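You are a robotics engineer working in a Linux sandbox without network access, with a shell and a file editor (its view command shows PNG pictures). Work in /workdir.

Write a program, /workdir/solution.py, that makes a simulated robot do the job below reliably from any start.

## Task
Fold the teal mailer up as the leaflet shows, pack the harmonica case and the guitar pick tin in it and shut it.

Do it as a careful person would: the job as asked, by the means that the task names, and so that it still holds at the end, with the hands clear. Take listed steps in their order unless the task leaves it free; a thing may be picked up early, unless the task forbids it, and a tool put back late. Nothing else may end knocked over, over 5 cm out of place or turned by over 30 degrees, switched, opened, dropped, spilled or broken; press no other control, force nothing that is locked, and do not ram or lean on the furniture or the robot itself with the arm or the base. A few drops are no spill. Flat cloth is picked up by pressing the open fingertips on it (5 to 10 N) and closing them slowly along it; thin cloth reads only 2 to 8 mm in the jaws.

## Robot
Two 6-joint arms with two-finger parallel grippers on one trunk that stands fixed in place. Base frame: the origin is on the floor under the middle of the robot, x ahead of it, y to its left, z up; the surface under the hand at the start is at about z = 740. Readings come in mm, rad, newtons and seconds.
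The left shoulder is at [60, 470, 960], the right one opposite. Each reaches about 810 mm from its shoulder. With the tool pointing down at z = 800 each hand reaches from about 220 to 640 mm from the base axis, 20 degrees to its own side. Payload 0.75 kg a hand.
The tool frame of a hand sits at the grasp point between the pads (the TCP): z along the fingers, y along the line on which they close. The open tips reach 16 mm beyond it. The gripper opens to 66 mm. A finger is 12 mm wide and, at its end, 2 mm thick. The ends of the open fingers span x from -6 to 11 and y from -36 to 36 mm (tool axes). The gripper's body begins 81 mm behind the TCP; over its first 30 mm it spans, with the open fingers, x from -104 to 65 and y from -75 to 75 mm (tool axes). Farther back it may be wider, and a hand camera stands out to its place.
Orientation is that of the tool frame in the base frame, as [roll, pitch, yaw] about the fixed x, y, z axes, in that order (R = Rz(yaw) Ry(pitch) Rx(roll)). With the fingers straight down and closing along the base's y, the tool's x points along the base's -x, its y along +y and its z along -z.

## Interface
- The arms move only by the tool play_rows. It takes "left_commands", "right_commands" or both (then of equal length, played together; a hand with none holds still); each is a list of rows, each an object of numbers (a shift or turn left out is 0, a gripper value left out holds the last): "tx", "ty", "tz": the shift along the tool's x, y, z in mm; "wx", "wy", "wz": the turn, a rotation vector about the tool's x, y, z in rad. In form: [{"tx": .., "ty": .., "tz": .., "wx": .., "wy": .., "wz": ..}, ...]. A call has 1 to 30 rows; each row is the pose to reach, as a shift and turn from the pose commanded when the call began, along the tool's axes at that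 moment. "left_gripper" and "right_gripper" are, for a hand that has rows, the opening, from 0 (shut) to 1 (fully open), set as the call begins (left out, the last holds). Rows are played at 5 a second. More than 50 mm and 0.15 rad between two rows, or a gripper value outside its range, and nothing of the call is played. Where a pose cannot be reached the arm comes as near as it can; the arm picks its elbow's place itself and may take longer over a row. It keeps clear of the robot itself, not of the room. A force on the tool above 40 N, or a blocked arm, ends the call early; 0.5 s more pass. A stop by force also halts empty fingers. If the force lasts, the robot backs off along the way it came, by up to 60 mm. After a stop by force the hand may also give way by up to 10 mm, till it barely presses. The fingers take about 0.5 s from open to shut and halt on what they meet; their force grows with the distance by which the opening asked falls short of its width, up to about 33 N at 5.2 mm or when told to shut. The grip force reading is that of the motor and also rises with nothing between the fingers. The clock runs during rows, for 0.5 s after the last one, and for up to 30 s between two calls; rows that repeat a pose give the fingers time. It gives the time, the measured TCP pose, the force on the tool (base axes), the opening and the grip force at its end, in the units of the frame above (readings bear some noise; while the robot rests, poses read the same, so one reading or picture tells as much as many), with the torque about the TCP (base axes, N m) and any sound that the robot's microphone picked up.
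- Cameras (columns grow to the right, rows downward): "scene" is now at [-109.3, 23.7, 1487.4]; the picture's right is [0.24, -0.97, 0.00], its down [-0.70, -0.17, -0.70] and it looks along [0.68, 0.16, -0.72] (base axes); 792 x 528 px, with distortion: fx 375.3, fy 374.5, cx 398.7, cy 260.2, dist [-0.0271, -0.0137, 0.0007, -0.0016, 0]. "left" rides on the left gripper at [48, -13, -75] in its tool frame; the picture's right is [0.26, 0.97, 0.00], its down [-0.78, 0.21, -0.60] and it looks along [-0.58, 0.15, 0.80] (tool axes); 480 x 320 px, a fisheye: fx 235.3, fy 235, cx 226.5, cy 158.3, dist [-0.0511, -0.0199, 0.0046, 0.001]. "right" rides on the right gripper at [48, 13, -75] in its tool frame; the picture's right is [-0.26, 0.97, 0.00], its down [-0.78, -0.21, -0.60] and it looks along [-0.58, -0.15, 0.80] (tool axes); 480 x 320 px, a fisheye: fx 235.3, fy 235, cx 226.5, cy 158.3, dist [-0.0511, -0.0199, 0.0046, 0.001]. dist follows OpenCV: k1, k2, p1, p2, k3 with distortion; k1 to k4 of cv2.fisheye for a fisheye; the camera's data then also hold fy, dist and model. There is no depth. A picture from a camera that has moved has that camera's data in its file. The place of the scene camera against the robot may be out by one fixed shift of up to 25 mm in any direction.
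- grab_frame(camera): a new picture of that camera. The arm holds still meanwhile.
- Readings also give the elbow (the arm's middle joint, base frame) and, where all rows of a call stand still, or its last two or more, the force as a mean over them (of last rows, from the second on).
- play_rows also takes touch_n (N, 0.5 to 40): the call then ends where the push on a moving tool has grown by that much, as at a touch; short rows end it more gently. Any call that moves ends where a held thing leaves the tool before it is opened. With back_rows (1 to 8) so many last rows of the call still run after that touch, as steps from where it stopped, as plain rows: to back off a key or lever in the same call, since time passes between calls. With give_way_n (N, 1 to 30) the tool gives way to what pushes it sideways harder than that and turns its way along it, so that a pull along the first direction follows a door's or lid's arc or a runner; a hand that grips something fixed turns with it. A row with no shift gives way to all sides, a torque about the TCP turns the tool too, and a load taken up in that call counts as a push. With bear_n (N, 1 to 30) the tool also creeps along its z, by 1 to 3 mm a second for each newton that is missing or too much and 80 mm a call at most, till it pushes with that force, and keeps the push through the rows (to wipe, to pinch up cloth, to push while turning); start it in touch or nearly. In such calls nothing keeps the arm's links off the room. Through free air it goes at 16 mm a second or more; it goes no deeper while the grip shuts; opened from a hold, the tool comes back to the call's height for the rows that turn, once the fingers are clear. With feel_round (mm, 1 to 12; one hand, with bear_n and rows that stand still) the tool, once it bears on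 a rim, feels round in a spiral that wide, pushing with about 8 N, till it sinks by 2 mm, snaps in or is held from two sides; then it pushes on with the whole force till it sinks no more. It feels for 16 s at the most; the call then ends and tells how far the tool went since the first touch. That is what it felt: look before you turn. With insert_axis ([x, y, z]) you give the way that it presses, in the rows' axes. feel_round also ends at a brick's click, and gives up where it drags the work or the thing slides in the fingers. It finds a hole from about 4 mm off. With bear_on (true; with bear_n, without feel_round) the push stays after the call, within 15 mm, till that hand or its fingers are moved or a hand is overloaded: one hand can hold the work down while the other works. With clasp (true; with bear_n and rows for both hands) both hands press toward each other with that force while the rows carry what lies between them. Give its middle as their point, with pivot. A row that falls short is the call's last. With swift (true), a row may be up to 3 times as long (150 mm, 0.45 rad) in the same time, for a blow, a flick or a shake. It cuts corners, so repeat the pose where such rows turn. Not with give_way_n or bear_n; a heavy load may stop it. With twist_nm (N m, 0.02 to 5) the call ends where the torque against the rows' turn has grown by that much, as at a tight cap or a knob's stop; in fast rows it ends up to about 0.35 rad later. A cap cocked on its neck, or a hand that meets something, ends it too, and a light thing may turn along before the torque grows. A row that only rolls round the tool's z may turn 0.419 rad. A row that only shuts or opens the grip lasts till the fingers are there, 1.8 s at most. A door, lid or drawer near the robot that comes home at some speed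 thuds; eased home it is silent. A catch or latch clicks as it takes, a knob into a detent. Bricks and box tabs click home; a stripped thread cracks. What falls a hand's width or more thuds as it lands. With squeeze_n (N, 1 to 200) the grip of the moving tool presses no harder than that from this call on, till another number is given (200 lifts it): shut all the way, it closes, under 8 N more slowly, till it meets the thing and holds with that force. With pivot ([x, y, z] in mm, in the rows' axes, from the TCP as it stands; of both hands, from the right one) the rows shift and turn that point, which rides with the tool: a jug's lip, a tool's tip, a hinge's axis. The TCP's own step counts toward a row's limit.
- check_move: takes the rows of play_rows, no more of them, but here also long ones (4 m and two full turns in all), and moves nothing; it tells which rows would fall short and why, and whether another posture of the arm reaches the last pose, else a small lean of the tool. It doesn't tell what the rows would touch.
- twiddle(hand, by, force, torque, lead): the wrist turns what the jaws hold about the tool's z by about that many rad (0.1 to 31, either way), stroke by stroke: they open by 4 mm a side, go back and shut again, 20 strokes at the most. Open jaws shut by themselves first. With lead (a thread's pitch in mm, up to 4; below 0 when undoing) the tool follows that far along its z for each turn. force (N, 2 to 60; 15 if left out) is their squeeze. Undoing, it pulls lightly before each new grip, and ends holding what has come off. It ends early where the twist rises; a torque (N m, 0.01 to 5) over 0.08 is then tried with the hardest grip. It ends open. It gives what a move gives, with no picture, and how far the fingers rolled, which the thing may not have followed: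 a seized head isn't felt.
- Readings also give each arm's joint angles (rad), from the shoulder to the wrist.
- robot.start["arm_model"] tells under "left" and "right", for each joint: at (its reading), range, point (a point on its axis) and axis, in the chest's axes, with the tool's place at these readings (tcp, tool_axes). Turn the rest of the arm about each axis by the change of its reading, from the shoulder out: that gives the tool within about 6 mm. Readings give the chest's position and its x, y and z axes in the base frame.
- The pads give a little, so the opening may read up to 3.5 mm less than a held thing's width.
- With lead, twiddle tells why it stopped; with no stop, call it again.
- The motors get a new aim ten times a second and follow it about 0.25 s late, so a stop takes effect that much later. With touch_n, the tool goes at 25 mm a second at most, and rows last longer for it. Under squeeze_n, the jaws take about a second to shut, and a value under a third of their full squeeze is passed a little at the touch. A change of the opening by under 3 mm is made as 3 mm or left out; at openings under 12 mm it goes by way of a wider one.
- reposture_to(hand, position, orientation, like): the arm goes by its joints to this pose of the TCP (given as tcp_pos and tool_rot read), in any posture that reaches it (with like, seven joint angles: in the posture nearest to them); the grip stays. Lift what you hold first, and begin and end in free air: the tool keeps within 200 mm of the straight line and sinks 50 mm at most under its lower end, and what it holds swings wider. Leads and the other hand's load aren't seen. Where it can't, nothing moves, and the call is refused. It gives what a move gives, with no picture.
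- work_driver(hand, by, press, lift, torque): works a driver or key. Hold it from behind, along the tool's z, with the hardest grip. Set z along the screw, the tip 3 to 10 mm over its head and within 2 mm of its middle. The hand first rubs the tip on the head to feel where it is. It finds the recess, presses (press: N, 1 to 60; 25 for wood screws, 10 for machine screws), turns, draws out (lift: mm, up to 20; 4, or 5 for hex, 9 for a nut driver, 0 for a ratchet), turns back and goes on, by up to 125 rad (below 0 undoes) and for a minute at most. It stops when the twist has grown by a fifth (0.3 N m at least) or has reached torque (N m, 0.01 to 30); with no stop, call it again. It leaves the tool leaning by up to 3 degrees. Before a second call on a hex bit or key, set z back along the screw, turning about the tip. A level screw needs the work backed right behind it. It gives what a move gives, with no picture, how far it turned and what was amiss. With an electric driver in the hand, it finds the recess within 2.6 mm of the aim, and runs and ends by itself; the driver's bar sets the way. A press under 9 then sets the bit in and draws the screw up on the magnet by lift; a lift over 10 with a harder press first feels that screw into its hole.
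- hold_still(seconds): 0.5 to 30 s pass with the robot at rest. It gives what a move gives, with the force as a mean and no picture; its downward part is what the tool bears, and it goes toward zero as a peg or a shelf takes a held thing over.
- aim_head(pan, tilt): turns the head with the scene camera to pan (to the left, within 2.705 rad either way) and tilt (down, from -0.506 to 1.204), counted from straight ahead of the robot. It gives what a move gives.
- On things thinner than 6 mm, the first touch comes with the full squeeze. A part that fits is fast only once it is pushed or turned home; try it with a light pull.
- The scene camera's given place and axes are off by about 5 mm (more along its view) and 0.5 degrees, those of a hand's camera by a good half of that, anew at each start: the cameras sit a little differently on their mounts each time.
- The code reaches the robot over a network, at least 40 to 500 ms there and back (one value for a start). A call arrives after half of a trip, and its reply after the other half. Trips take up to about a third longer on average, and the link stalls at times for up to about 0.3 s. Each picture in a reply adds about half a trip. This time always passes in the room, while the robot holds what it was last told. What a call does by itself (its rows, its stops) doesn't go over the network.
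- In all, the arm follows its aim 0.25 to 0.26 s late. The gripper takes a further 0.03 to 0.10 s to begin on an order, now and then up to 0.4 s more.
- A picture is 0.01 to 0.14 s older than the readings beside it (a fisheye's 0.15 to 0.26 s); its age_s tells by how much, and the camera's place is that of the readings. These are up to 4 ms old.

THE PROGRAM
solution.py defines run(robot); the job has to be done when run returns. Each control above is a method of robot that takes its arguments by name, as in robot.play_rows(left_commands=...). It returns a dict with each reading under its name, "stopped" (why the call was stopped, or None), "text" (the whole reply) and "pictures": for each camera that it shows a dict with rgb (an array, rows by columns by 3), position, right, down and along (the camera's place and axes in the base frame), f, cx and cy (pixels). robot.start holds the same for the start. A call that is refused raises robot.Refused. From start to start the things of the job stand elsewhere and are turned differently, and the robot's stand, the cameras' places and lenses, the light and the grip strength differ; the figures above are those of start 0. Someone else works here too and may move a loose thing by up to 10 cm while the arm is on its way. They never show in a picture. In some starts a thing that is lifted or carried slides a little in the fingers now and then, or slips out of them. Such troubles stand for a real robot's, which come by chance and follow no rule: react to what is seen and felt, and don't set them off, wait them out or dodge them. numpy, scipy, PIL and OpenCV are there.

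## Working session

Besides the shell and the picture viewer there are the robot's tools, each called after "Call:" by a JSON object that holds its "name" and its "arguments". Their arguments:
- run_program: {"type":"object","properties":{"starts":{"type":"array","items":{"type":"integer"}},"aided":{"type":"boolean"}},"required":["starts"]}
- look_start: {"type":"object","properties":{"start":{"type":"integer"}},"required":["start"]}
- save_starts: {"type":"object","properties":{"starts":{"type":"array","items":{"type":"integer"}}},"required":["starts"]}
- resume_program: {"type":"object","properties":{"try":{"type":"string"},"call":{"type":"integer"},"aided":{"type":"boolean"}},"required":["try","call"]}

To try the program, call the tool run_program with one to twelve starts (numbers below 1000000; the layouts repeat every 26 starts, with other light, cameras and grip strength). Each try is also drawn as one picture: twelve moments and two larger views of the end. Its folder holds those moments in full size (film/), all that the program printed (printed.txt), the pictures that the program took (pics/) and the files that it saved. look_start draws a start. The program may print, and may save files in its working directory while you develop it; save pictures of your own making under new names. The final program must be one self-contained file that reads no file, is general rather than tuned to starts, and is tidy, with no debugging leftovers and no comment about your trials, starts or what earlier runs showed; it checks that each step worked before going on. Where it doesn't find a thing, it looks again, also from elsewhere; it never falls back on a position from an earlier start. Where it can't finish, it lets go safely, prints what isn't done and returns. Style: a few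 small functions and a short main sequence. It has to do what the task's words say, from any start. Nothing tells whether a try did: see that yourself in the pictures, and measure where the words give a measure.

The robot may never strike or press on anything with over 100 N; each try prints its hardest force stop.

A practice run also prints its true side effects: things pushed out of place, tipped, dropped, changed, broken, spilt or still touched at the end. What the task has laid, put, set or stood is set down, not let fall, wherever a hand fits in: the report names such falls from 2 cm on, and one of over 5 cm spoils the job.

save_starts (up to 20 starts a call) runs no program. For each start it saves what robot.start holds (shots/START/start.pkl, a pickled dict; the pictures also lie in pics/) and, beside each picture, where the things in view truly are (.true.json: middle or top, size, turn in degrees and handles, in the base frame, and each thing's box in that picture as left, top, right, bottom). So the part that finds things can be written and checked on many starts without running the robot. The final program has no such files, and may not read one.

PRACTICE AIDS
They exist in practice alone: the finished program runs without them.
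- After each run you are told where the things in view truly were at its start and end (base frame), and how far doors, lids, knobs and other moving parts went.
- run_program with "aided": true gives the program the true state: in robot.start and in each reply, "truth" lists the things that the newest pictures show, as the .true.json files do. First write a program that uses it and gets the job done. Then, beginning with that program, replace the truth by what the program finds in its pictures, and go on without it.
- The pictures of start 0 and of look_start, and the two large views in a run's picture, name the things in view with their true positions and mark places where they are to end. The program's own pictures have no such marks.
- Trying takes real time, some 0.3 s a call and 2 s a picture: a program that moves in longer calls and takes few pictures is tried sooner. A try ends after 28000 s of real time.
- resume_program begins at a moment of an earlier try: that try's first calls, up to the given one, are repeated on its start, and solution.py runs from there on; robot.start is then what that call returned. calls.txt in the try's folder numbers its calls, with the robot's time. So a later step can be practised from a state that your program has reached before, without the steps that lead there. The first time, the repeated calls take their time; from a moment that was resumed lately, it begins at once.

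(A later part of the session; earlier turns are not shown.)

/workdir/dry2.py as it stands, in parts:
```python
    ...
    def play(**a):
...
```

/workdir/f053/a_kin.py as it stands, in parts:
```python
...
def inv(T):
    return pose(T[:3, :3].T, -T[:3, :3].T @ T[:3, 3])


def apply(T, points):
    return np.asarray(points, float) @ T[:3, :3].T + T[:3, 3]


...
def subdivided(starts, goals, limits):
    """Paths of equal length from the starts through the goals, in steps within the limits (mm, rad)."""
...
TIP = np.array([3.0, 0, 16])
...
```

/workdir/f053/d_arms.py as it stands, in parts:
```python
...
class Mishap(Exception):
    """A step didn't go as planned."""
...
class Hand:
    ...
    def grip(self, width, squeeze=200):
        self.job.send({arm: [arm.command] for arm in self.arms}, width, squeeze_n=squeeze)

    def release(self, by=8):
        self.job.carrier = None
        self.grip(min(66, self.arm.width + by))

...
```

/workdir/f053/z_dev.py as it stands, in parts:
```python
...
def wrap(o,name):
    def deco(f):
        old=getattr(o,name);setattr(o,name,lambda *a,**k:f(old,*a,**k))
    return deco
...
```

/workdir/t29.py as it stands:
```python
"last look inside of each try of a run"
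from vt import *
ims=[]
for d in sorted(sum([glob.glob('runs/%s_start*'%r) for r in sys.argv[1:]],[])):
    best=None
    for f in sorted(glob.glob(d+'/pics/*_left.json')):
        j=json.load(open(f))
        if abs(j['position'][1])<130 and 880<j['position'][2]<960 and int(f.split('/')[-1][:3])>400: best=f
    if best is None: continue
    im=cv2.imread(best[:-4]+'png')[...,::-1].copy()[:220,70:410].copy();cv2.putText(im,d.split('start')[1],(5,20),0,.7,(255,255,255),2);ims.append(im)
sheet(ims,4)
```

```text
truly, at the end (base frame, mm): teal mailer middle [375.0, 3.0, 741.0], turned -91.0 degrees; teal mailer left wall top middle [377.0, 88.0, 806.0], turned to 93.0 degrees (shut 90.0, open 0.0); teal mailer right wall top middle [373.0, -82.0, 806.0], turned to 93.5 degrees (shut 90.0, open 0.0); teal mailer left outer wall middle [377.0, 91.0, 774.0], turned to 89.6 degrees (shut 90.0, open 0.0); teal mailer right outer wall middle [373.0, -86.0, 774.0], turned to 89.6 degrees (shut 90.0, open 0.0); teal mailer left inner wall middle [376.0, 84.0, 774.0], turned to 86.4 degrees (shut 90.0, open 0.0); teal mailer right inner wall middle [373.0, -79.0, 774.0], turned to 85.9 degrees (shut 90.0, open 0.0); teal mailer lid middle [375.0, 3.0, 804.0], turned to 91.5 degrees (shut 90.0, open 0.0); teal mailer front wall middle [320.0, 4.0, 774.0], turned to 89.4 degrees (shut 90.0, open 0.0); teal mailer back wall middle [428.0, 2.0, 774.0], turned to 91.0 degrees (shut 90.0, open 0.0); linen napkin middle [696.0, -335.0, 757.0], its own corners [[715.0, -318.0, 741.0], [746.0, -412.0, 743.0], [766.0, -403.0, 761.0], [689.0, -202.0, 741.0]], 28% lying open
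truly, parts that move: teal mailer right front ear turns from 90 (shut) to 0 (open) degrees: -0 at the start, -38.3 to 172 on the way, 89.5 at the end; teal mailer front wall turns from 90 (shut) to 0 (open) degrees: 0 at the start, 0 to 149.6 on the way, 89.4 at the end; teal mailer right outer wall turns from 90 (shut) to 0 (open) degrees: -0 at the start, -0 to 90.6 on the way, 89.6 at the end; teal mailer right wall top turns from 90 (shut) to 0 (open) degrees: 0 at the start, -7.1 to 98.8 on the way, 93.5 at the end; teal mailer right inner wall turns from 90 (shut) to 0 (open) degrees: 0 at the start, 0 to 104.7 on the way, 85.9 at the end; teal mailer left back ear turns from 90 (shut) to 0 (open) degrees: 0 at the start, -77.6 to 172 on the way, 89.5 at the end; teal mailer left inner wall turns from 90 (shut) to 0 (open) degrees: 0 at the start, -9.3 to 109.1 on the way, 86.4 at the end; teal mailer left wall top turns from 90 (shut) to 0 (open) degrees: 0 at the start, 0 to 98.9 on the way, 93 at the end
The mailer is packed and shut.

start 181: the program ran to its end; ended at 971 s after 635 calls; force stops 0; side effects: none; picture: runs/058_start181/film.png
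truly, at the start (base frame, mm): teal mailer middle [351.0, -75.0, 741.0], turned -96.0 degrees; harmonica case middle [411.0, 291.0, 751.0], turned 160.0 degrees; teal mailer inside top [355.0, -76.0, 743.0], turned -96.0 degrees; guitar pick tin middle [272.0, -352.0, 749.0], turned -163.0 degrees; teal mailer right inner wall middle [331.0, -266.0, 741.0], turned to 0.0 degrees (shut 90.0, open 0.0); teal mailer right wall top middle [334.0, -231.0, 741.0], turned to 0.0 degrees (shut 90.0, open 0.0); teal mailer right back ear middle [424.0, -192.0, 741.0], turned to 0.0 degrees (shut 90.0, open 0.0); teal mailer right outer wall middle [338.0, -195.0, 741.0], turned to -0.0 degrees (shut 90.0, open 0.0); teal mailer right lid wing middle [511.0, -194.0, 741.0], turned to 0.0 degrees (shut 90.0, open 0.0); teal mailer right front ear middle [255.0, -174.0, 741.0], turned to -0.0 degrees (shut 90.0, open 0.0); teal mailer left inner wall middle [371.0, 116.0, 741.0], turned to 0.0 degrees (shut 90.0, open 0.0); teal mailer left wall top middle [368.0, 81.0, 741.0], turned to 0.0 degrees (shut 90.0, open 0.0); teal mailer left outer wall middle [364.0, 45.0, 741.0], turned to -0.0 degrees (shut 90.0, open 0.0); teal mailer left front ear middle [278.0, 42.0, 741.0], turned to -0.0 degrees (shut 90.0, open 0.0); teal mailer back wall middle [437.0, -84.0, 741.0], turned to -0.0 degrees (shut 90.0, open 0.0); teal mailer left back ear middle [447.0, 24.0, 741.0], turned to 0.0 degrees (shut 90.0, open 0.0)
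truly, at the end (base frame, mm): teal mailer middle [381.0, 6.0, 741.0], turned -92.0 degrees; teal mailer left wall top middle [384.0, 91.0, 806.0], turned to 93.4 degrees (shut 90.0, open 0.0); teal mailer right wall top middle [378.0, -80.0, 806.0], turned to 93.3 degrees (shut 90.0, open 0.0); teal mailer left outer wall middle [384.0, 94.0, 774.0], turned to 89.6 degrees (shut 90.0, open 0.0); teal mailer left inner wall middle [383.0, 87.0, 774.0], turned to 86.0 degrees (shut 90.0, open 0.0); teal mailer right outer wall middle [378.0, -83.0, 774.0], turned to 89.6 degrees (shut 90.0, open 0.0); teal mailer right inner wall middle [378.0, -76.0, 774.0], turned to 86.0 degrees (shut 90.0, open 0.0); teal mailer lid middle [381.0, 6.0, 804.0], turned to 91.5 degrees (shut 90.0, open 0.0); teal mailer front wall middle [326.0, 7.0, 774.0], turned to 89.4 degrees (shut 90.0, open 0.0); teal mailer back wall middle [434.0, 4.0, 774.0], turned to 91.0 degrees (shut 90.0, open 0.0); linen napkin middle [543.0, -562.0, 757.0], its own corners [[566.0, -550.0, 741.0], [572.0, -649.0, 743.0], [593.0, -646.0, 761.0], [570.0, -431.0, 741.0]], 28% lying open; mailer leaflet middle [737.0, -131.0, 873.0], turned -100.0 degrees; blue shorts middle [574.0, 558.0, 766.0], its own corners (two of the hem, then the upper outer ends) [[501.0, 594.0, 741.0], [677.0, 583.0, 741.0], [562.0, 554.0, 761.0], [556.0, 585.0, 768.0]], the middle of its top edge [507.0, 606.0, 765.0], 21% lying open
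truly, parts that move: teal mailer right inner wall turns from 90 (shut) to 0 (open) degrees: 0 at the start, 0 to 109.8 on the way, 86 at the end; teal mailer right wall top turns from 90 (shut) to 0 (open) degrees: 0 at the start, -6.3 to 99 on the way, 93.3 at the end; teal mailer right back ear turns from 90 (shut) to 0 (open) degrees: 0 at the start, -77.6 to 172 on the way, 89.5 at the end; teal mailer right outer wall turns from 90 (shut) to 0 (open) degrees: -0 at the start, -0 to 90.6 on the way, 89.6 at the end; teal mailer right lid wing turns from 90 (shut) to 0 (open) degrees: 0 at the start, 0 to 115.5 on the way, 89.1 at the end; teal mailer right front ear turns from 90 (shut) to 0 (open) degrees: -0 at the start, -54.1 to 172 on the way, 89.5 at the end; teal mailer left inner wall turns from 90 (shut) to 0 (open) degrees: 0 at the start, 0 to 109.4 on the way, 86 at the end; teal mailer left wall top turns from 90 (shut) to 0 (open) degrees: 0 at the start, -5.3 to 98.9 on the way, 93.4 at the end
The mailer is packed and shut.

start 182: the program ran to its end; ended at 1000 s after 648 calls; force stops 0; side effects: none; picture: runs/058_start182/film.png
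truly, at the start (base frame, mm): teal mailer middle [358.0, 16.0, 741.0], turned -89.0 degrees; harmonica case middle [367.0, 301.0, 751.0], turned -97.0 degrees; teal mailer inside top [362.0, 16.0, 743.0], turned -89.0 degrees; guitar pick tin middle [395.0, -319.0, 749.0], turned -50.0 degrees; teal mailer left inner wall middle [354.0, 208.0, 741.0], turned to 0.0 degrees (shut 90.0, open 0.0); teal mailer left wall top middle [355.0, 173.0, 741.0], turned to 0.0 degrees (shut 90.0, open 0.0); teal mailer left back ear middle [441.0, 127.0, 741.0], turned to 0.0 degrees (shut 90.0, open 0.0); teal mailer left outer wall middle [356.0, 137.0, 741.0], turned to -0.0 degrees (shut 90.0, open 0.0); teal mailer left lid wing middle [528.0, 120.0, 741.0], turned to 0.0 degrees (shut 90.0, open 0.0); teal mailer right outer wall middle [361.0, -105.0, 741.0], turned to -0.0 degrees (shut 90.0, open 0.0); teal mailer right wall top middle [361.0, -141.0, 741.0], turned to 0.0 degrees (shut 90.0, open 0.0); teal mailer right front ear middle [275.0, -94.0, 741.0], turned to -0.0 degrees (shut 90.0, open 0.0); teal mailer right inner wall middle [362.0, -176.0, 741.0], turned to 0.0 degrees (shut 90.0, open 0.0); teal mailer left front ear middle [271.0, 123.0, 741.0], turned to -0.0 degrees (shut 90.0, open 0.0); teal mailer right back ear middle [445.0, -91.0, 741.0], turned to 0.0 degrees (shut 90.0, open 0.0); teal mailer back wall middle [445.0, 18.0, 741.0], turned to -0.0 degrees (shut 90.0, open 0.0)
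truly, at the end (base frame, mm): teal mailer middle [385.0, 4.0, 741.0], turned -94.0 degrees; teal mailer left wall top middle [391.0, 89.0, 806.0], turned to 93.7 degrees (shut 90.0, open 0.0); teal mailer right wall top middle [380.0, -81.0, 806.0], turned to 93.6 degrees (shut 90.0, open 0.0); teal mailer left outer wall middle [391.0, 92.0, 774.0], turned to 89.6 degrees (shut 90.0, open 0.0); teal mailer right outer wall middle [380.0, -85.0, 774.0], turned to 89.6 degrees (shut 90.0, open 0.0); teal mailer left inner wall middle [391.0, 85.0, 774.0], turned to 85.7 degrees (shut 90.0, open 0.0); teal mailer right inner wall middle [380.0, -78.0, 774.0], turned to 85.8 degrees (shut 90.0, open 0.0); teal mailer lid middle [386.0, 4.0, 804.0], turned to 91.5 degrees (shut 90.0, open 0.0); teal mailer front wall middle [331.0, 7.0, 774.0], turned to 89.4 degrees (shut 90.0, open 0.0); blue shorts middle [596.0, 561.0, 766.0], its own corners (two of the hem, then the upper outer ends) [[520.0, 592.0, 741.0], [697.0, 593.0, 741.0], [585.0, 557.0, 761.0], [576.0, 587.0, 768.0]], the middle of its top edge [526.0, 604.0, 765.0], 21% lying open
truly, parts that move: teal mailer left inner wall turns from 90 (shut) to 0 (open) degrees: 0 at the start, -9.6 to 109.4 on the way, 85.7 at the end; teal mailer left wall top turns from 90 (shut) to 0 (open) degrees: 0 at the start, 0 to 98.8 on the way, 93.7 at the end; teal mailer left back ear turns from 90 (shut) to 0 (open) degrees: 0 at the start, -78.1 to 172 on the way, 89.5 at the end; teal mailer left outer wall turns from 90 (shut) to 0 (open) degrees: -0 at the start, -0 to 90.6 on the way, 89.6 at the end; teal mailer left lid wing turns from 90 (shut) to 0 (open) degrees: 0 at the start, -1.5 to 119.4 on the way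, 89.1 at the end; teal mailer right outer wall turns from 90 (shut) to 0 (open) degrees: -0 at the start, -0 to 90.6 on the way, 89.6 at the end; teal mailer right wall top turns from 90 (shut) to 0 (open) degrees: 0 at the start, -6.1 to 98.8 on the way, 93.6 at the end; teal mailer right front ear turns from 90 (shut) to 0 (open) degrees: -0 at the start, -54.5 to 172 on the way, 89.5 at the end
pack the harmonica case: stopped in row 6 (left hand): the held thing left the tool; the commanded pose is now the measured one
The mailer is packed and shut.

start 183: the program ran to its end; ended at 1159 s after 636 calls; force stops 0; side effects: none; picture: runs/058_start183/film.png
truly, at the start (base frame, mm): teal mailer middle [258.0, 12.0, 741.0], turned -107.0 degrees; harmonica case middle [332.0, 406.0, 751.0], turned 26.0 degrees; teal mailer inside top [262.0, 10.0, 743.0], turned -107.0 degrees; guitar pick tin middle [302.0, -288.0, 749.0], turned -73.0 degrees; teal mailer left inner wall middle [313.0, 196.0, 741.0], turned to 0.0 degrees (shut 90.0, open 0.0); teal mailer left wall top middle [303.0, 162.0, 741.0], turned to 0.0 degrees (shut 90.0, open 0.0); teal mailer left back ear middle [371.0, 91.0, 741.0], turned to 0.0 degrees (shut 90.0, open 0.0); teal mailer left outer wall middle [293.0, 127.0, 741.0], turned to -0.0 degrees (shut 90.0, open 0.0); teal mailer right back ear middle [308.0, -117.0, 741.0], turned to 0.0 degrees (shut 90.0, open 0.0); teal mailer right lid wing middle [393.0, -134.0, 741.0], turned to 0.0 degrees (shut 90.0, open 0.0); teal mailer back wall middle [341.0, -13.0, 741.0], turned to -0.0 degrees (shut 90.0, open 0.0); teal mailer left lid wing middle [451.0, 59.0, 741.0], turned to 0.0 degrees (shut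 90.0, open 0.0); teal mailer lid middle [422.0, -38.0, 741.0], turned to -0.0 degrees (shut 90.0, open 0.0); teal mailer right outer wall middle [223.0, -104.0, 741.0], turned to -0.0 degrees (shut 90.0, open 0.0); teal mailer right wall top middle [213.0, -139.0, 741.0], turned to 0.0 degrees (shut 90.0, open 0.0); teal mailer left front ear middle [208.0, 140.0, 741.0], turned to -0.0 degrees (shut 90.0, open 0.0)
truly, at the end (base frame, mm): teal mailer middle [377.0, -11.0, 741.0], turned -90.0 degrees; teal mailer right wall top middle [376.0, -96.0, 806.0], turned to 93.4 degrees (shut 90.0, open 0.0); teal mailer right outer wall middle [376.0, -99.0, 774.0], turned to 89.6 degrees (shut 90.0, open 0.0); teal mailer left wall top middle [377.0, 74.0, 806.0], turned to 92.9 degrees (shut 90.0, open 0.0); teal mailer right lid wing middle [378.0, -88.0, 780.0], turned to 89.1 degrees (shut 90.0, open 0.0); teal mailer right inner wall middle [376.0, -92.0, 774.0], turned to 86.0 degrees (shut 90.0, open 0.0); teal mailer left outer wall middle [377.0, 78.0, 774.0], turned to 89.6 degrees (shut 90.0, open 0.0); teal mailer left inner wall middle [377.0, 71.0, 774.0], turned to 86.4 degrees (shut 90.0, open 0.0); teal mailer lid middle [377.0, -11.0, 804.0], turned to 91.5 degrees (shut 90.0, open 0.0); teal mailer front wall middle [322.0, -10.0, 774.0], turned to 89.4 degrees (shut 90.0, open 0.0); linen napkin middle [549.0, -496.0, 757.0], its own corners [[572.0, -483.0, 741.0], [584.0, -581.0, 743.0], [605.0, -576.0, 761.0], [568.0, -364.0, 741.0]], 28% lying open; mailer leaflet middle [715.0, 39.0, 873.0], turned -95.0 degrees; blue shorts middle [508.0, 623.0, 766.0], its own corners (two of the hem, then the upper outer ends) [[433.0, 654.0, 741.0],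 [610.0, 655.0, 741.0], [497.0, 619.0, 761.0], [489.0, 649.0, 768.0]], the middle of its top edge [439.0, 667.0, 765.0], 21% lying open
truly, parts that move: teal mailer left inner wall turns from 90 (shut) to 0 (open) degrees: 0 at the start, -9 to 109.4 on the way, 86.4 at the end; teal mailer left wall top turns from 90 (shut) to 0 (open) degrees: 0 at the start, 0 to 99.1 on the way, 92.9 at the end; teal mailer left back ear turns from 90 (shut) to 0 (open) degrees: 0 at the start, -77.2 to 172 on the way, 89.5 at the end; teal mailer left outer wall turns from 90 (shut) to 0 (open) degrees: -0 at the start, -0 to 90.6 on the way, 89.6 at the end; teal mailer right back ear turns from 90 (shut) to 0 (open) degrees: 0 at the start, -77.2 to 172 on the way, 89.5 at the end; teal mailer right lid wing turns from 90 (shut) to 0 (open) degrees: 0 at the start, 0 to 122.3 on the way, 89.1 at the end; teal mailer back wall turns from 90 (shut) to 0 (open) degrees: -0 at the start, -0 to 160.8 on the way, 91.2 at the end; teal mailer left lid wing turns from 90 (shut) to 0 (open) degrees: 0 at the start, -1.5 to 116.1 on the way, 89.1 at the end
The mailer is packed and shut.
```

```bash
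cd /workdir && ./build final && rm -rf f058 && cp -r f f058 && python3 t29.py 058 && ./rep 058_start179 'raise the left' | cut -c1-150 | sed -n 8,32p; ./rep 058_start172 | cut -c1-150 | tail -9
```

```text
   556 steady:2        r -1,16,12 lag 1,-1,0 F -3,5,1 w0.0
   557 steady:2        r -1,16,2 lag 1,-1,0 F -3,4,5 w0.0
   558 steady:2        r -0,16,2 lag -0,0,0 F -1,-0,18 w0.0
 558 raise left side        412 4 -3 e0,0,0 |   
   561 flick:9         l -2,197,49 lag 2,-2,0 F -4,2,1 w66.0
   562 flick:10        l 0,194,16 lag -0,2,-1 F 0,1,2 w66.0
   563 flick:11        l 0,195,5 lag -0,0,-1 F -1,1,4 w66.0
   564 flick:14        l -3,192,4 lag 3,-0,0 F -0,6,4 w66.0
   567 flick:17        l -6,156,63 lag 3,-4,6 F -2,5,2 w66.0
   568 flick:18        l -3,160,82 lag 0,-3,1 F 2,-2,-2 w66.0
   570 get_under:8     l 1,210,36 lag -1,-1,-2 F 1,-0,1 w66.0
   572 get_under:9     l 0,210,31 lag -0,1,-1 F -0,-0,2 w66.0
   573 get_under:10    l -3,182,32 lag 3,5,-1 F -2,1,2 w66.0
   574 raise_side:15   l -1,178,45 lag 1,2,-1 F 3,-0,-4 w32.1
   576 raise_side:16   l -0,143,31 lag 0,-4,3 F -3,3,1 w32.4
   577 raise_side:17   l 1,143,27 lag -1,1,-0 F 1,-0,-1 w14.4
   579 raise_side:19   l 1,145,25 lag -1,4,-4 F 4,-3,2 w2.7
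   582 raise_side:21   l -2,154,9 lag 0,0,0 F 4,-3,1 w2.1 r -1,12,3 lag 0,-0,0 F -0,1,0 w0.0
  !! 582 MISHAP raise the left side: Mishap('stopped in row 12 (right hand): the force on the tool passed its limit at 40 N (the readings are from aft
   583                 l -2,153,9 lag 0,1,0 F 4,-2,-2 w10.2
   584                 l -2,168,103 lag 1,-6,-4 F -0,-0,-3 w10.2
   586                 l -94,214,141 lag -1,2,-1 F 3,-1,-2 w10.2
   588                 l -93,215,141 lag -1,1,-1 F 3,-0,-1 w65.7
   589                
   591                 r -49,44,181 lag 2,-0,1 F 1,-1,-2 w0.0
 795 fold left wing         393 1 1 e0,0,0 | BA 91 LI -38 lw 64  
 809 fold right wing        394 1 -0 e0,0,0 | rw 1  
 834 fold right wing        394 1 0 e0,0,0 | rw 62  
 874 pack pick tin          393 0 0 e0,0,0 | FL 53  
 959 shut lid               391 1 1 e0,0,0 | LI -2 lw 58  
 965 shut lid               391 -2 1 e0,0,0 | FL 56  
1000 shut lid               377 -5 0 e0,0,0 | LI 45 lw 89 rw 89  
1007 shut lid               376 -5 0 e0,0,0 | rw 92  
1035 shut lid               371 -9 -1 e0,0,0 | LI 83 FL 90  
```

View /workdir/v/a.png

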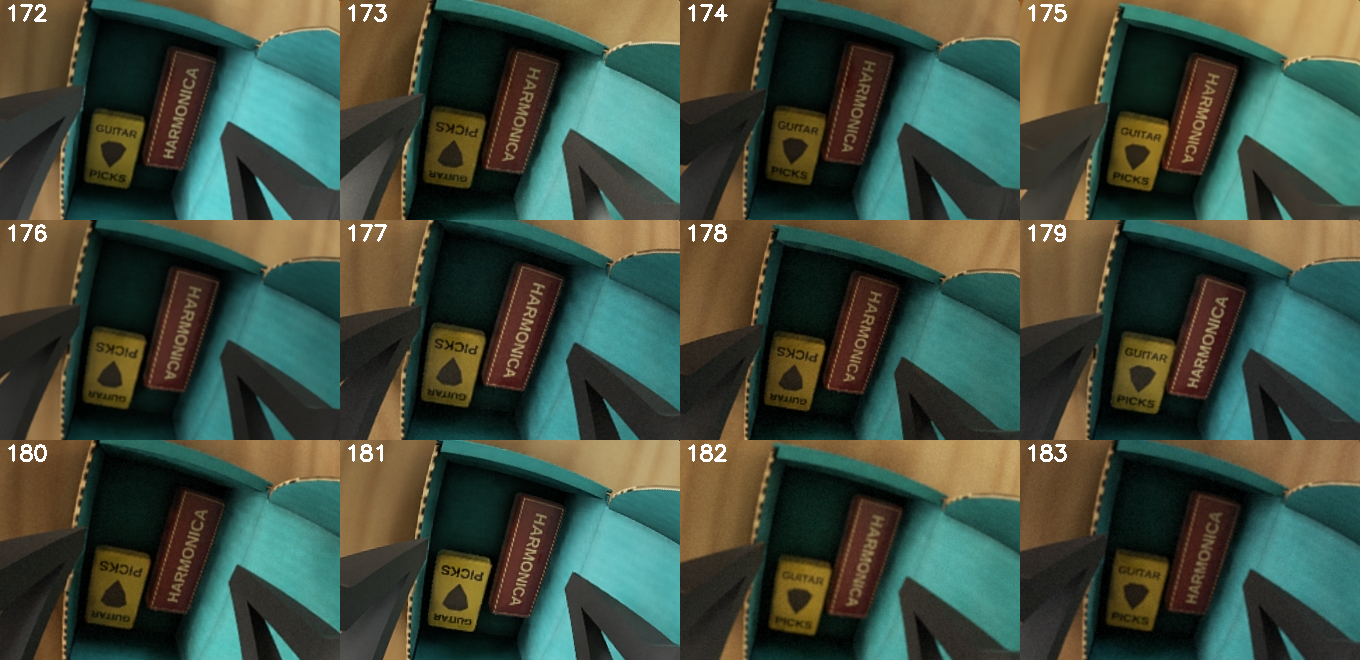

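```bash
cd /workdir && cat > inject.txt <<'E'
MISHAPS=9
@wrap(Job,'go')
def _(old,job,goals,*a,**k):
    arm=next(iter(goals))
    if job.carrier and len(goals[arm])==4 and DEV['step'] not in DEV:
        DEV[DEV['step']]=1;n=8+int(abs(arm.offsets[3])*1e6)%10
        path=subdivided([arm.aim],goals,(20,.1))[arm][:n]
        job.play({arm:path},{arm:np.zeros(3)});print('drop',n,apply(inv(job.frame)@arm.tool,TIP).round())
        job.hands[arm.name].release(6);job.hands[arm.name].grip(0);raise Mishap('dropped')
    return old(job,goals,*a,**k)
E
./build "$(cat inject.txt)" && python3 dry2.py 3 | grep "==\|drop" | cut -c1-200
```

```text
drop 8 [ -27. -152.   94.]
== start 3 386 calls 4350 rows MISHAP pack the pick tin: Mishap('dropped')
```

Call:
{"name": "run_program", "arguments": {"starts": [184,185,186,187,188,189,190,191,192,193], "aided": true}}

```text
start 184: the program ran to its end; ended at 1240 s after 790 calls; force stops 0; side effects: harmonica was dropped, not set down; pick tin was dropped, not set down; harmonica case was let fall 7 cm into its place; guitar pick tin was let fall 7 cm into its place; picture: runs/059_start184/film.png
truly, at the start (base frame, mm): teal mailer middle [308.0, -106.0, 741.0], turned -132.0 degrees; harmonica case middle [432.0, 252.0, 751.0], turned 154.0 degrees; teal mailer inside top [311.0, -109.0, 743.0], turned -132.0 degrees; guitar pick tin middle [312.0, -372.0, 749.0], turned -19.0 degrees; teal mailer left front ear middle [318.0, 32.0, 741.0], turned to -0.0 degrees (shut 90.0, open 0.0); teal mailer left wall top middle [414.0, 10.0, 741.0], turned to 0.0 degrees (shut 90.0, open 0.0); teal mailer left outer wall middle [389.0, -17.0, 741.0], turned to -0.0 degrees (shut 90.0, open 0.0); teal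 mailer left inner wall middle [437.0, 36.0, 741.0], turned to 0.0 degrees (shut 90.0, open 0.0); teal mailer right lid wing middle [366.0, -296.0, 741.0], turned to 0.0 degrees (shut 90.0, open 0.0); teal mailer lid middle [434.0, -222.0, 741.0], turned to -0.0 degrees (shut 90.0, open 0.0); teal mailer front wall middle [244.0, -48.0, 741.0], turned to 0.0 degrees (shut 90.0, open 0.0); teal mailer right back ear middle [297.0, -244.0, 741.0], turned to 0.0 degrees (shut 90.0, open 0.0); teal mailer back wall middle [372.0, -165.0, 741.0], turned to -0.0 degrees (shut 90.0, open 0.0); teal mailer tuck flap middle [494.0, -277.0, 741.0], turned to -0.0 degrees (shut 90.0, open 0.0); teal mailer left back ear middle [444.0, -83.0, 741.0], turned to 0.0 degrees (shut 90.0, open 0.0); teal mailer left lid wing middle [502.0, -147.0, 741.0], turned to 0.0 degrees (shut 90.0, open 0.0)
truly, at the end (base frame, mm): guitar pick tin middle [342.0, -31.0, 752.0], turned 10.0 degrees; teal mailer right wall top middle [360.0, -94.0, 806.0], turned to 93.1 degrees (shut 90.0, open 0.0); teal mailer right lid wing middle [360.0, -86.0, 789.0], turned to 88.9 degrees (shut 90.0, open 0.0); teal mailer right outer wall middle [360.0, -97.0, 774.0], turned to 89.6 degrees (shut 90.0, open 0.0); teal mailer left wall top middle [370.0, 76.0, 806.0], turned to 93.0 degrees (shut 90.0, open 0.0); teal mailer right inner wall middle [361.0, -90.0, 774.0], turned to 86.3 degrees (shut 90.0, open 0.0); teal mailer left outer wall middle [370.0, 80.0, 774.0], turned to 89.6 degrees (shut 90.0, open 0.0); teal mailer left lid wing middle [369.0, 69.0, 789.0], turned to 88.9 degrees (shut 90.0, open 0.0); teal mailer left inner wall middle [369.0, 73.0, 774.0], turned to 86.4 degrees (shut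 90.0, open 0.0); teal mailer lid middle [368.0, -9.0, 813.0], turned to 83.2 degrees (shut 90.0, open 0.0); teal mailer tuck flap middle [315.0, -6.0, 791.0], turned to 95.5 degrees (shut 90.0, open 0.0); teal mailer front wall middle [311.0, -6.0, 774.0], turned to 89.9 degrees (shut 90.0, open 0.0); teal mailer back wall middle [419.0, -12.0, 774.0], turned to 89.5 degrees (shut 90.0, open 0.0); blue shorts middle [654.0, 484.0, 766.0], its own corners (two of the hem, then the upper outer ends) [[585.0, 527.0, 741.0], [759.0, 497.0, 741.0], [642.0, 481.0, 761.0], [640.0, 512.0, 768.0]], the middle of its top edge [593.0, 538.0, 765.0], 21% lying open; linen napkin middle [498.0, -626.0, 757.0], its own corners [[522.0, -617.0, 741.0], [517.0, -715.0, 743.0], [539.0, -715.0, 761.0], [540.0, -499.0, 741.0]], 28% lying open
truly, parts that move: teal mailer left front ear turns from 90 (shut) to 0 (open) degrees: -0 at the start, -56.8 to 172 on the way, 90 at the end; teal mailer left wall top turns from 90 (shut) to 0 (open) degrees: 0 at the start, -5.6 to 98.9 on the way, 93 at the end; teal mailer left outer wall turns from 90 (shut) to 0 (open) degrees: -0 at the start, -0 to 90.5 on the way, 89.6 at the end; teal mailer left inner wall turns from 90 (shut) to 0 (open) degrees: 0 at the start, 0 to 109.6 on the way, 86.4 at the end; teal mailer right lid wing turns from 90 (shut) to 0 (open) degrees: 0 at the start, 0 to 120.3 on the way, 88.9 at the end; teal mailer lid turns from 90 (shut) to 0 (open) degrees: -0 at the start, -85.6 to 87 on the way, 83.2 at the end; teal mailer front wall turns from 90 (shut) to 0 (open) degrees: 0 at the start, 0 to 154.5 on the way, 89.9 at the end; teal mailer right back ear turns from 90 (shut) to 0 (open) degrees: 0 at the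 start, -78.1 to 172 on the way, 89.5 at the end
drop 12 [-27. -71.  93.]
pack the pick tin: dropped
drop 15 [-3. 14. 99.]
pack the harmonica case: dropped
shut the lid: the lid doesn't stay down
shut the lid: the lid doesn't stay down
shut the lid: the lid doesn't stay down
shut the lid: the lid doesn't stay down
Not done: shut the lid

start 185: the program ran to its end; ended at 1117 s after 788 calls; force stops 0; side effects: pick tin was dropped, not set down; guitar pick tin was let fall 8 cm into its place; picture: runs/059_start185/film.png
truly, at the start (base frame, mm): teal mailer middle [328.0, 12.0, 741.0], turned -75.0 degrees; harmonica case middle [290.0, 334.0, 751.0], turned -75.0 degrees; teal mailer inside top [332.0, 13.0, 743.0], turned -75.0 degrees; guitar pick tin middle [409.0, -323.0, 749.0], turned -116.0 degrees; teal mailer left back ear middle [382.0, 139.0, 741.0], turned to 0.0 degrees (shut 90.0, open 0.0); teal mailer left lid wing middle [467.0, 154.0, 741.0], turned to 0.0 degrees (shut 90.0, open 0.0); teal mailer left outer wall middle [297.0, 128.0, 741.0], turned to -0.0 degrees (shut 90.0, open 0.0); teal mailer left wall top middle [287.0, 163.0, 741.0], turned to 0.0 degrees (shut 90.0, open 0.0); teal mailer back wall middle [412.0, 34.0, 741.0], turned to -0.0 degrees (shut 90.0, open 0.0); teal mailer left inner wall middle [278.0, 197.0, 741.0], turned to 0.0 degrees (shut 90.0, open 0.0); teal mailer lid middle [494.0, 57.0, 741.0], turned to -0.0 degrees (shut 90.0, open 0.0); teal mailer left front ear middle [218.0, 94.0, 741.0], turned to -0.0 degrees (shut 90.0, open 0.0); teal mailer tuck flap middle [572.0, 78.0, 741.0], turned to -0.0 degrees (shut 90.0, open 0.0); teal mailer front wall middle [245.0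, -11.0, 741.0], turned to 0.0 degrees (shut 90.0, open 0.0); teal mailer right back ear middle [439.0, -71.0, 741.0], turned to 0.0 degrees (shut 90.0, open 0.0); teal mailer right lid wing middle [520.0, -41.0, 741.0], turned to 0.0 degrees (shut 90.0, open 0.0)
truly, at the end (base frame, mm): teal mailer middle [375.0, -14.0, 741.0], turned -92.0 degrees; guitar pick tin middle [344.0, -52.0, 752.0], turned -2.0 degrees; teal mailer right wall top middle [371.0, -99.0, 806.0], turned to 93.7 degrees (shut 90.0, open 0.0); teal mailer right lid wing middle [371.0, -92.0, 789.0], turned to 88.9 degrees (shut 90.0, open 0.0); teal mailer right outer wall middle [371.0, -103.0, 774.0], turned to 89.6 degrees (shut 90.0, open 0.0); teal mailer left wall top middle [379.0, 71.0, 806.0], turned to 93.5 degrees (shut 90.0, open 0.0); teal mailer right inner wall middle [372.0, -96.0, 774.0], turned to 85.7 degrees (shut 90.0, open 0.0); teal mailer left outer wall middle [379.0, 74.0, 774.0], turned to 89.6 degrees (shut 90.0, open 0.0); teal mailer left lid wing middle [378.0, 63.0, 789.0], turned to 88.9 degrees (shut 90.0, open 0.0); teal mailer left inner wall middle [378.0, 67.0, 774.0], turned to 85.9 degrees (shut 90.0, open 0.0); teal mailer lid middle [377.0, -14.0, 813.0], turned to 83.2 degrees (shut 90.0, open 0.0); teal mailer tuck flap middle [325.0, -12.0, 791.0], turned to 95.4 degrees (shut 90.0, open 0.0); teal mailer front wall middle [321.0, -12.0, 774.0], turned to 89.5 degrees (shut 90.0, open 0.0); teal mailer back wall middle [429.0, -17.0, 774.0], turned to 89.5 degrees (shut 90.0, open 0.0); blue shorts middle [495.0, 608.0, 766.0], its own corners (two of the hem, then the upper outer ends) [[418.0, 633.0, 741.0], [594.0, 649.0, 741.0], [485.0,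 603.0, 761.0], [474.0, 632.0, 768.0]], the middle of its top edge [422.0, 645.0, 764.0], 21% lying open; linen napkin middle [637.0, -503.0, 757.0], its own corners [[658.0, -488.0, 741.0], [679.0, -584.0, 743.0], [699.0, -578.0, 761.0], [644.0, -370.0, 741.0]], 28% lying open
truly, parts that move: teal mailer left back ear turns from 90 (shut) to 0 (open) degrees: 0 at the start, -77.7 to 172 on the way, 89.5 at the end; teal mailer left lid wing turns from 90 (shut) to 0 (open) degrees: 0 at the start, -1.5 to 121.8 on the way, 88.9 at the end; teal mailer left outer wall turns from 90 (shut) to 0 (open) degrees: -0 at the start, -0 to 90.5 on the way, 89.6 at the end; teal mailer left wall top turns from 90 (shut) to 0 (open) degrees: 0 at the start, -4.3 to 99 on the way, 93.5 at the end; teal mailer back wall turns from 90 (shut) to 0 (open) degrees: -0 at the start, -0 to 161 on the way, 89.5 at the end; teal mailer left inner wall turns from 90 (shut) to 0 (open) degrees: 0 at the start, 0 to 107.8 on the way, 85.9 at the end; teal mailer lid turns from 90 (shut) to 0 (open) degrees: -0 at the start, -83.9 to 85.6 on the way, 83.2 at the end; teal mailer left front ear turns from 90 (shut) to 0 (open) degrees: -0 at the start, -50.7 to 172 on the way, 89.5 at the end
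drop 14 [-28. -51.  92.]
pack the pick tin: dropped
drop 8 [ -4. 136. 102.]
pack the harmonica case: dropped
shut the lid: the lid doesn't stay down
shut the lid: the lid doesn't stay down
shut the lid: the lid doesn't stay down
shut the lid: the lid doesn't stay down
Not done: shut the lid

start 186: the program ran to its end; ended at 1004 s after 645 calls; force stops 0; side effects: harmonica was dropped, not set down; harmonica case was let fall 8 cm into its place; picture: runs/059_start186/film.png
truly, at the start (base frame, mm): teal mailer middle [364.0, 138.0, 741.0], turned -86.0 degrees; harmonica case middle [354.0, 485.0, 751.0], turned 56.0 degrees; teal mailer inside top [368.0, 138.0, 743.0], turned -86.0 degrees; guitar pick tin middle [419.0, -151.0, 749.0], turned -44.0 degrees; teal mailer left wall top middle [355.0, 295.0, 741.0], turned to 0.0 degrees (shut 90.0, open 0.0); teal mailer left outer wall middle [357.0, 259.0, 741.0], turned to -0.0 degrees (shut 90.0, open 0.0); teal mailer left inner wall middle [352.0, 330.0, 741.0], turned to 0.0 degrees (shut 90.0, open 0.0); teal mailer left front ear middle [273.0, 242.0, 741.0], turned to -0.0 degrees (shut 90.0, open 0.0); teal mailer left back ear middle [443.0, 252.0, 741.0], turned to 0.0 degrees (shut 90.0, open 0.0); teal mailer front wall middle [278.0, 133.0, 741.0], turned to 0.0 degrees (shut 90.0, open 0.0); teal mailer back wall middle [451.0, 144.0, 741.0], turned to -0.0 degrees (shut 90.0, open 0.0); teal mailer left lid wing middle [529.0, 249.0, 741.0], turned to 0.0 degrees (shut 90.0, open 0.0); teal mailer right front ear middle [286.0, 24.0, 741.0], turned to -0.0 degrees (shut 90.0, open 0.0); teal mailer right wall top middle [374.0, -18.0, 741.0], turned to 0.0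 degrees (shut 90.0, open 0.0); teal mailer right outer wall middle [372.0, 17.0, 741.0], turned to -0.0 degrees (shut 90.0, open 0.0); teal mailer right inner wall middle [376.0, -54.0, 741.0], turned to 0.0 degrees (shut 90.0, open 0.0)
truly, at the end (base frame, mm): teal mailer middle [374.0, 1.0, 741.0], turned -89.0 degrees; teal mailer left wall top middle [372.0, 86.0, 806.0], turned to 93.8 degrees (shut 90.0, open 0.0); teal mailer right wall top middle [375.0, -85.0, 806.0], turned to 94.0 degrees (shut 90.0, open 0.0); teal mailer left outer wall middle [372.0, 89.0, 774.0], turned to 89.6 degrees (shut 90.0, open 0.0); teal mailer right outer wall middle [375.0, -88.0, 774.0], turned to 89.6 degrees (shut 90.0, open 0.0); teal mailer left inner wall middle [372.0, 82.0, 774.0], turned to 85.6 degrees (shut 90.0, open 0.0); teal mailer right lid wing middle [376.0, -77.0, 780.0], turned to 89.1 degrees (shut 90.0, open 0.0); teal mailer right inner wall middle [375.0, -81.0, 774.0], turned to 85.3 degrees (shut 90.0, open 0.0); teal mailer lid middle [374.0, 1.0, 804.0], turned to 91.5 degrees (shut 90.0, open 0.0); teal mailer front wall middle [319.0, 0.0, 774.0], turned to 89.3 degrees (shut 90.0, open 0.0); teal mailer back wall middle [427.0, 1.0, 774.0], turned to 91.0 degrees (shut 90.0, open 0.0); mailer leaflet middle [743.0, 329.0, 873.0], turned -77.0 degrees
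truly, parts that move: teal mailer left wall top turns from 90 (shut) to 0 (open) degrees: 0 at the start, -5.8 to 99.3 on the way, 93.8 at the end; teal mailer left outer wall turns from 90 (shut) to 0 (open) degrees: -0 at the start, -0 to 90.6 on the way, 89.6 at the end; teal mailer left inner wall turns from 90 (shut) to 0 (open) degrees: 0 at the start, 0 to 106.5 on the way, 85.6 at the end; teal mailer left front ear turns from 90 (shut) to 0 (open) degrees: -0 at the start, -53.3 to 172 on the way, 89.5 at the end; teal mailer left back ear turns from 90 (shut) to 0 (open) degrees: 0 at the start, -77.4 to 172 on the way, 89.5 at the end; teal mailer front wall turns from 90 (shut) to 0 (open) degrees: 0 at the start, 0 to 153.5 on the way, 89.3 at the end; teal mailer back wall turns from 90 (shut) to 0 (open) degrees: -0 at the start, -0 to 160.9 on the way, 91 at the end; teal mailer left lid wing turns from 90 (shut) to 0 (open) degrees: 0 at the start, -1.4 to 125.5 on the way, 89.1 at the end
drop 11 [ -28. -106.   91.]
pack the pick tin: dropped
drop 13 [-4. 36. 99.]
pack the harmonica case: dropped
The mailer is packed and shut.

start 187: the program ran to its end; ended at 1193 s after 783 calls; force stops 0; side effects: pick tin was dropped, not set down; guitar pick tin was let fall 7 cm into its place; picture: runs/059_start187/film.png
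truly, at the start (base frame, mm): teal mailer middle [342.0, 0.0, 741.0], turned -85.0 degrees; harmonica case middle [300.0, 343.0, 751.0], turned -178.0 degrees; teal mailer inside top [346.0, 1.0, 743.0], turned -85.0 degrees; guitar pick tin middle [305.0, -315.0, 749.0], turned 169.0 degrees; teal mailer right inner wall middle [357.0, -191.0, 741.0], turned to 0.0 degrees (shut 90.0, open 0.0); teal mailer right wall top middle [354.0, -156.0, 741.0], turned to 0.0 degrees (shut 90.0, open 0.0); teal mailer right back ear middle [435.0, -101.0, 741.0], turned to 0.0 degrees (shut 90.0, open 0.0); teal mailer right outer wall middle [351.0, -120.0, 741.0], turned to -0.0 degrees (shut 90.0, open 0.0); teal mailer right lid wing middle [521.0, -86.0, 741.0], turned to 0.0 degrees (shut 90.0, open 0.0); teal mailer left wall top middle [329.0, 157.0, 741.0], turned to 0.0 degrees (shut 90.0, open 0.0); teal mailer left outer wall middle [332.0, 121.0, 741.0], turned to -0.0 degrees (shut 90.0, open 0.0); teal mailer left inner wall middle [326.0, 192.0, 741.0], turned to 0.0 degrees (shut 90.0, open 0.0); teal mailer right front ear middle [266.0, -115.0, 741.0], turned to -0.0 degrees (shut 90.0, open 0.0); teal mailer left front ear middle [248.0, 102.0, 741.0], turned to -0.0 degrees (shut 90.0, open 0.0); teal mailer left back ear middle [418.0, 116.0, 741.0], turned to 0.0 degrees (shut 90.0, open 0.0); teal mailer back wall middle [428.0, 7.0, 741.0], turned to -0.0 degrees (shut 90.0, open 0.0)
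truly, at the end (base frame, mm): teal mailer middle [375.0, 0.0, 741.0], turned -92.0 degrees; guitar pick tin middle [345.0, -29.0, 752.0], turned 179.0 degrees; teal mailer right wall top middle [372.0, -85.0, 806.0], turned to 93.3 degrees (shut 90.0, open 0.0); teal mailer left wall top middle [377.0, 86.0, 806.0], turned to 93.6 degrees (shut 90.0, open 0.0); teal mailer right outer wall middle [372.0, -88.0, 774.0], turned to 89.6 degrees (shut 90.0, open 0.0); teal mailer right lid wing middle [372.0, -77.0, 789.0], turned to 88.9 degrees (shut 90.0, open 0.0); teal mailer left lid wing middle [377.0, 78.0, 789.0], turned to 88.9 degrees (shut 90.0, open 0.0); teal mailer left outer wall middle [377.0, 89.0, 774.0], turned to 89.6 degrees (shut 90.0, open 0.0); teal mailer right inner wall middle [372.0, -81.0, 774.0], turned to 86.1 degrees (shut 90.0, open 0.0); teal mailer left inner wall middle [377.0, 82.0, 774.0], turned to 85.8 degrees (shut 90.0, open 0.0); teal mailer lid middle [377.0, 0.0, 813.0], turned to 83.3 degrees (shut 90.0, open 0.0); teal mailer tuck flap middle [325.0, 2.0, 791.0], turned to 95.3 degrees (shut 90.0, open 0.0); teal mailer front wall middle [320.0, 2.0, 774.0], turned to 89.7 degrees (shut 90.0, open 0.0); linen napkin middle [618.0, -482.0, 757.0], its own corners [[640.0, -467.0, 741.0], [658.0, -564.0, 743.0], [679.0, -558.0, 761.0], [628.0, -349.0, 741.0]], 28% lying open; blue shorts middle [504.0, 632.0, 766.0], its own corners (two of the hem, then the upper outer ends) [[427.0, 659.0, 741.0], [603.0, 670.0, 741.0], [493.0, 627.0, 761.0], [483.0, 657.0, 768.0]], the middle of its top edge [432.0, 671.0, 765.0], 21% lying open
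truly, parts that move: teal mailer right inner wall turns from 90 (shut) to 0 (open) degrees: 0 at the start, 0 to 108.9 on the way, 86.1 at the end; teal mailer right wall top turns from 90 (shut) to 0 (open) degrees: 0 at the start, -6.8 to 99 on the way, 93.3 at the end; teal mailer right back ear turns from 90 (shut) to 0 (open) degrees: 0 at the start, -77.4 to 172 on the way, 89.5 at the end; teal mailer right outer wall turns from 90 (shut) to 0 (open) degrees: -0 at the start, -0 to 90.6 on the way, 89.6 at the end; teal mailer right lid wing turns from 90 (shut) to 0 (open) degrees: 0 at the start, 0 to 115.9 on the way, 88.9 at the end; teal mailer left wall top turns from 90 (shut) to 0 (open) degrees: 0 at the start, -5.5 to 99 on the way, 93.6 at the end; teal mailer left outer wall turns from 90 (shut) to 0 (open) degrees: -0 at the start, -0 to 90.6 on the way, 89.6 at the end; teal mailer left inner wall turns from 90 (shut) to 0 (open) degrees: 0 at the start, 0 to 109.4 on the way, 85.8 at the end
drop 14 [-29. -33.  92.]
pack the pick tin: dropped
pack the harmonica case: stopped in row 9 (left hand): the held thing left the tool; the commanded pose is now the measured one
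drop 16 [12. 14. 76.]
pack the harmonica case: dropped
shut the lid: the lid doesn't stay down
shut the lid: the lid doesn't stay down
shut the lid: the lid doesn't stay down
shut the lid: the lid doesn't stay down
Not done: shut the lid

start 188: the program ran to its end; ended at 1023 s after 701 calls; force stops 0; side effects: harmonica was dropped, not set down; harmonica case was let fall 6 cm into its place; picture: runs/059_start188/film.png
truly, at the start (base frame, mm): teal mailer middle [429.0, 88.0, 741.0], turned -48.0 degrees; harmonica case middle [404.0, 413.0, 751.0], turned -172.0 degrees; teal mailer inside top [432.0, 91.0, 743.0], turned -48.0 degrees; guitar pick tin middle [453.0, -245.0, 749.0], turned 150.0 degrees; teal mailer right front ear middle [439.0, -50.0, 741.0], turned to -0.0 degrees (shut 90.0, open 0.0); teal mailer front wall middle [365.0, 30.0, 741.0], turned to 0.0 degrees (shut 90.0, open 0.0); teal mailer left inner wall middle [300.0, 230.0, 741.0], turned to 0.0 degrees (shut 90.0, open 0.0); teal mailer left back ear middle [419.0, 226.0, 741.0], turned to 0.0 degrees (shut 90.0, open 0.0); teal mailer left wall top middle [324.0, 204.0, 741.0], turned to 0.0 degrees (shut 90.0, open 0.0); teal mailer left outer wall middle [348.0, 177.0, 741.0], turned to -0.0 degrees (shut 90.0, open 0.0); teal mailer left lid wing middle [488.0, 278.0, 741.0], turned to 0.0 degrees (shut 90.0, open 0.0); teal mailer right outer wall middle [510.0, -2.0, 741.0], turned to -0.0 degrees (shut 90.0, open 0.0); teal mailer right wall top middle [534.0, -28.0, 741.0], turned to 0.0 degrees (shut 90.0, open 0.0); teal mailer left front ear middle [293.0, 111.0, 741.0], turned to -0.0 degrees (shut 90.0, open 0.0); teal mailer right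 inner wall middle [558.0, -54.0, 741.0], turned to 0.0 degrees (shut 90.0, open 0.0); teal mailer back wall middle [493.0, 146.0, 741.0], turned to -0.0 degrees (shut 90.0, open 0.0)
truly, at the end (base frame, mm): teal mailer middle [380.0, -4.0, 741.0], turned -89.0 degrees; teal mailer right wall top middle [382.0, -90.0, 806.0], turned to 93.8 degrees (shut 90.0, open 0.0); teal mailer left wall top middle [378.0, 81.0, 806.0], turned to 93.3 degrees (shut 90.0, open 0.0); teal mailer right outer wall middle [382.0, -93.0, 774.0], turned to 89.6 degrees (shut 90.0, open 0.0); teal mailer left outer wall middle [378.0, 84.0, 774.0], turned to 89.6 degrees (shut 90.0, open 0.0); teal mailer right lid wing middle [383.0, -82.0, 780.0], turned to 89.1 degrees (shut 90.0, open 0.0); teal mailer right inner wall middle [382.0, -86.0, 774.0], turned to 85.6 degrees (shut 90.0, open 0.0); teal mailer left inner wall middle [378.0, 77.0, 774.0], turned to 86.1 degrees (shut 90.0, open 0.0); teal mailer lid middle [380.0, -4.0, 804.0], turned to 91.5 degrees (shut 90.0, open 0.0); teal mailer front wall middle [325.0, -6.0, 774.0], turned to 89.3 degrees (shut 90.0, open 0.0)
truly, parts that move: teal mailer right front ear turns from 90 (shut) to 0 (open) degrees: -0 at the start, -60.2 to 172 on the way, 89.5 at the end; teal mailer front wall turns from 90 (shut) to 0 (open) degrees: 0 at the start, 0 to 155.6 on the way, 89.3 at the end; teal mailer left inner wall turns from 90 (shut) to 0 (open) degrees: 0 at the start, -0.4 to 109.4 on the way, 86.1 at the end; teal mailer left back ear turns from 90 (shut) to 0 (open) degrees: 0 at the start, -77.8 to 172 on the way, 89.5 at the end; teal mailer left wall top turns from 90 (shut) to 0 (open) degrees: 0 at the start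, -4.5 to 98.9 on the way, 93.3 at the end; teal mailer left outer wall turns from 90 (shut) to 0 (open) degrees: -0 at the start, -0.1 to 90.6 on the way, 89.6 at the end; teal mailer left lid wing turns from 90 (shut) to 0 (open) degrees: 0 at the start, -1.4 to 122.8 on the way, 89.1 at the end; teal mailer right outer wall turns from 90 (shut) to 0 (open) degrees: -0 at the start, -0 to 90.5 on the way, 89.6 at the end
fold the left back ear: stopped in row 2 (left hand): the arm was blocked (hand on something outside); the commanded pose is now the measured one
drop 8 [ -27. -158.   93.]
pack the pick tin: dropped
drop 17 [13. 16. 77.]
pack the harmonica case: dropped
The mailer is packed and shut.

start 189: the program ran to its end; ended at 817 s after 566 calls; force stops 0; side effects: parcel front is still touched; picture: runs/059_start189/film.png
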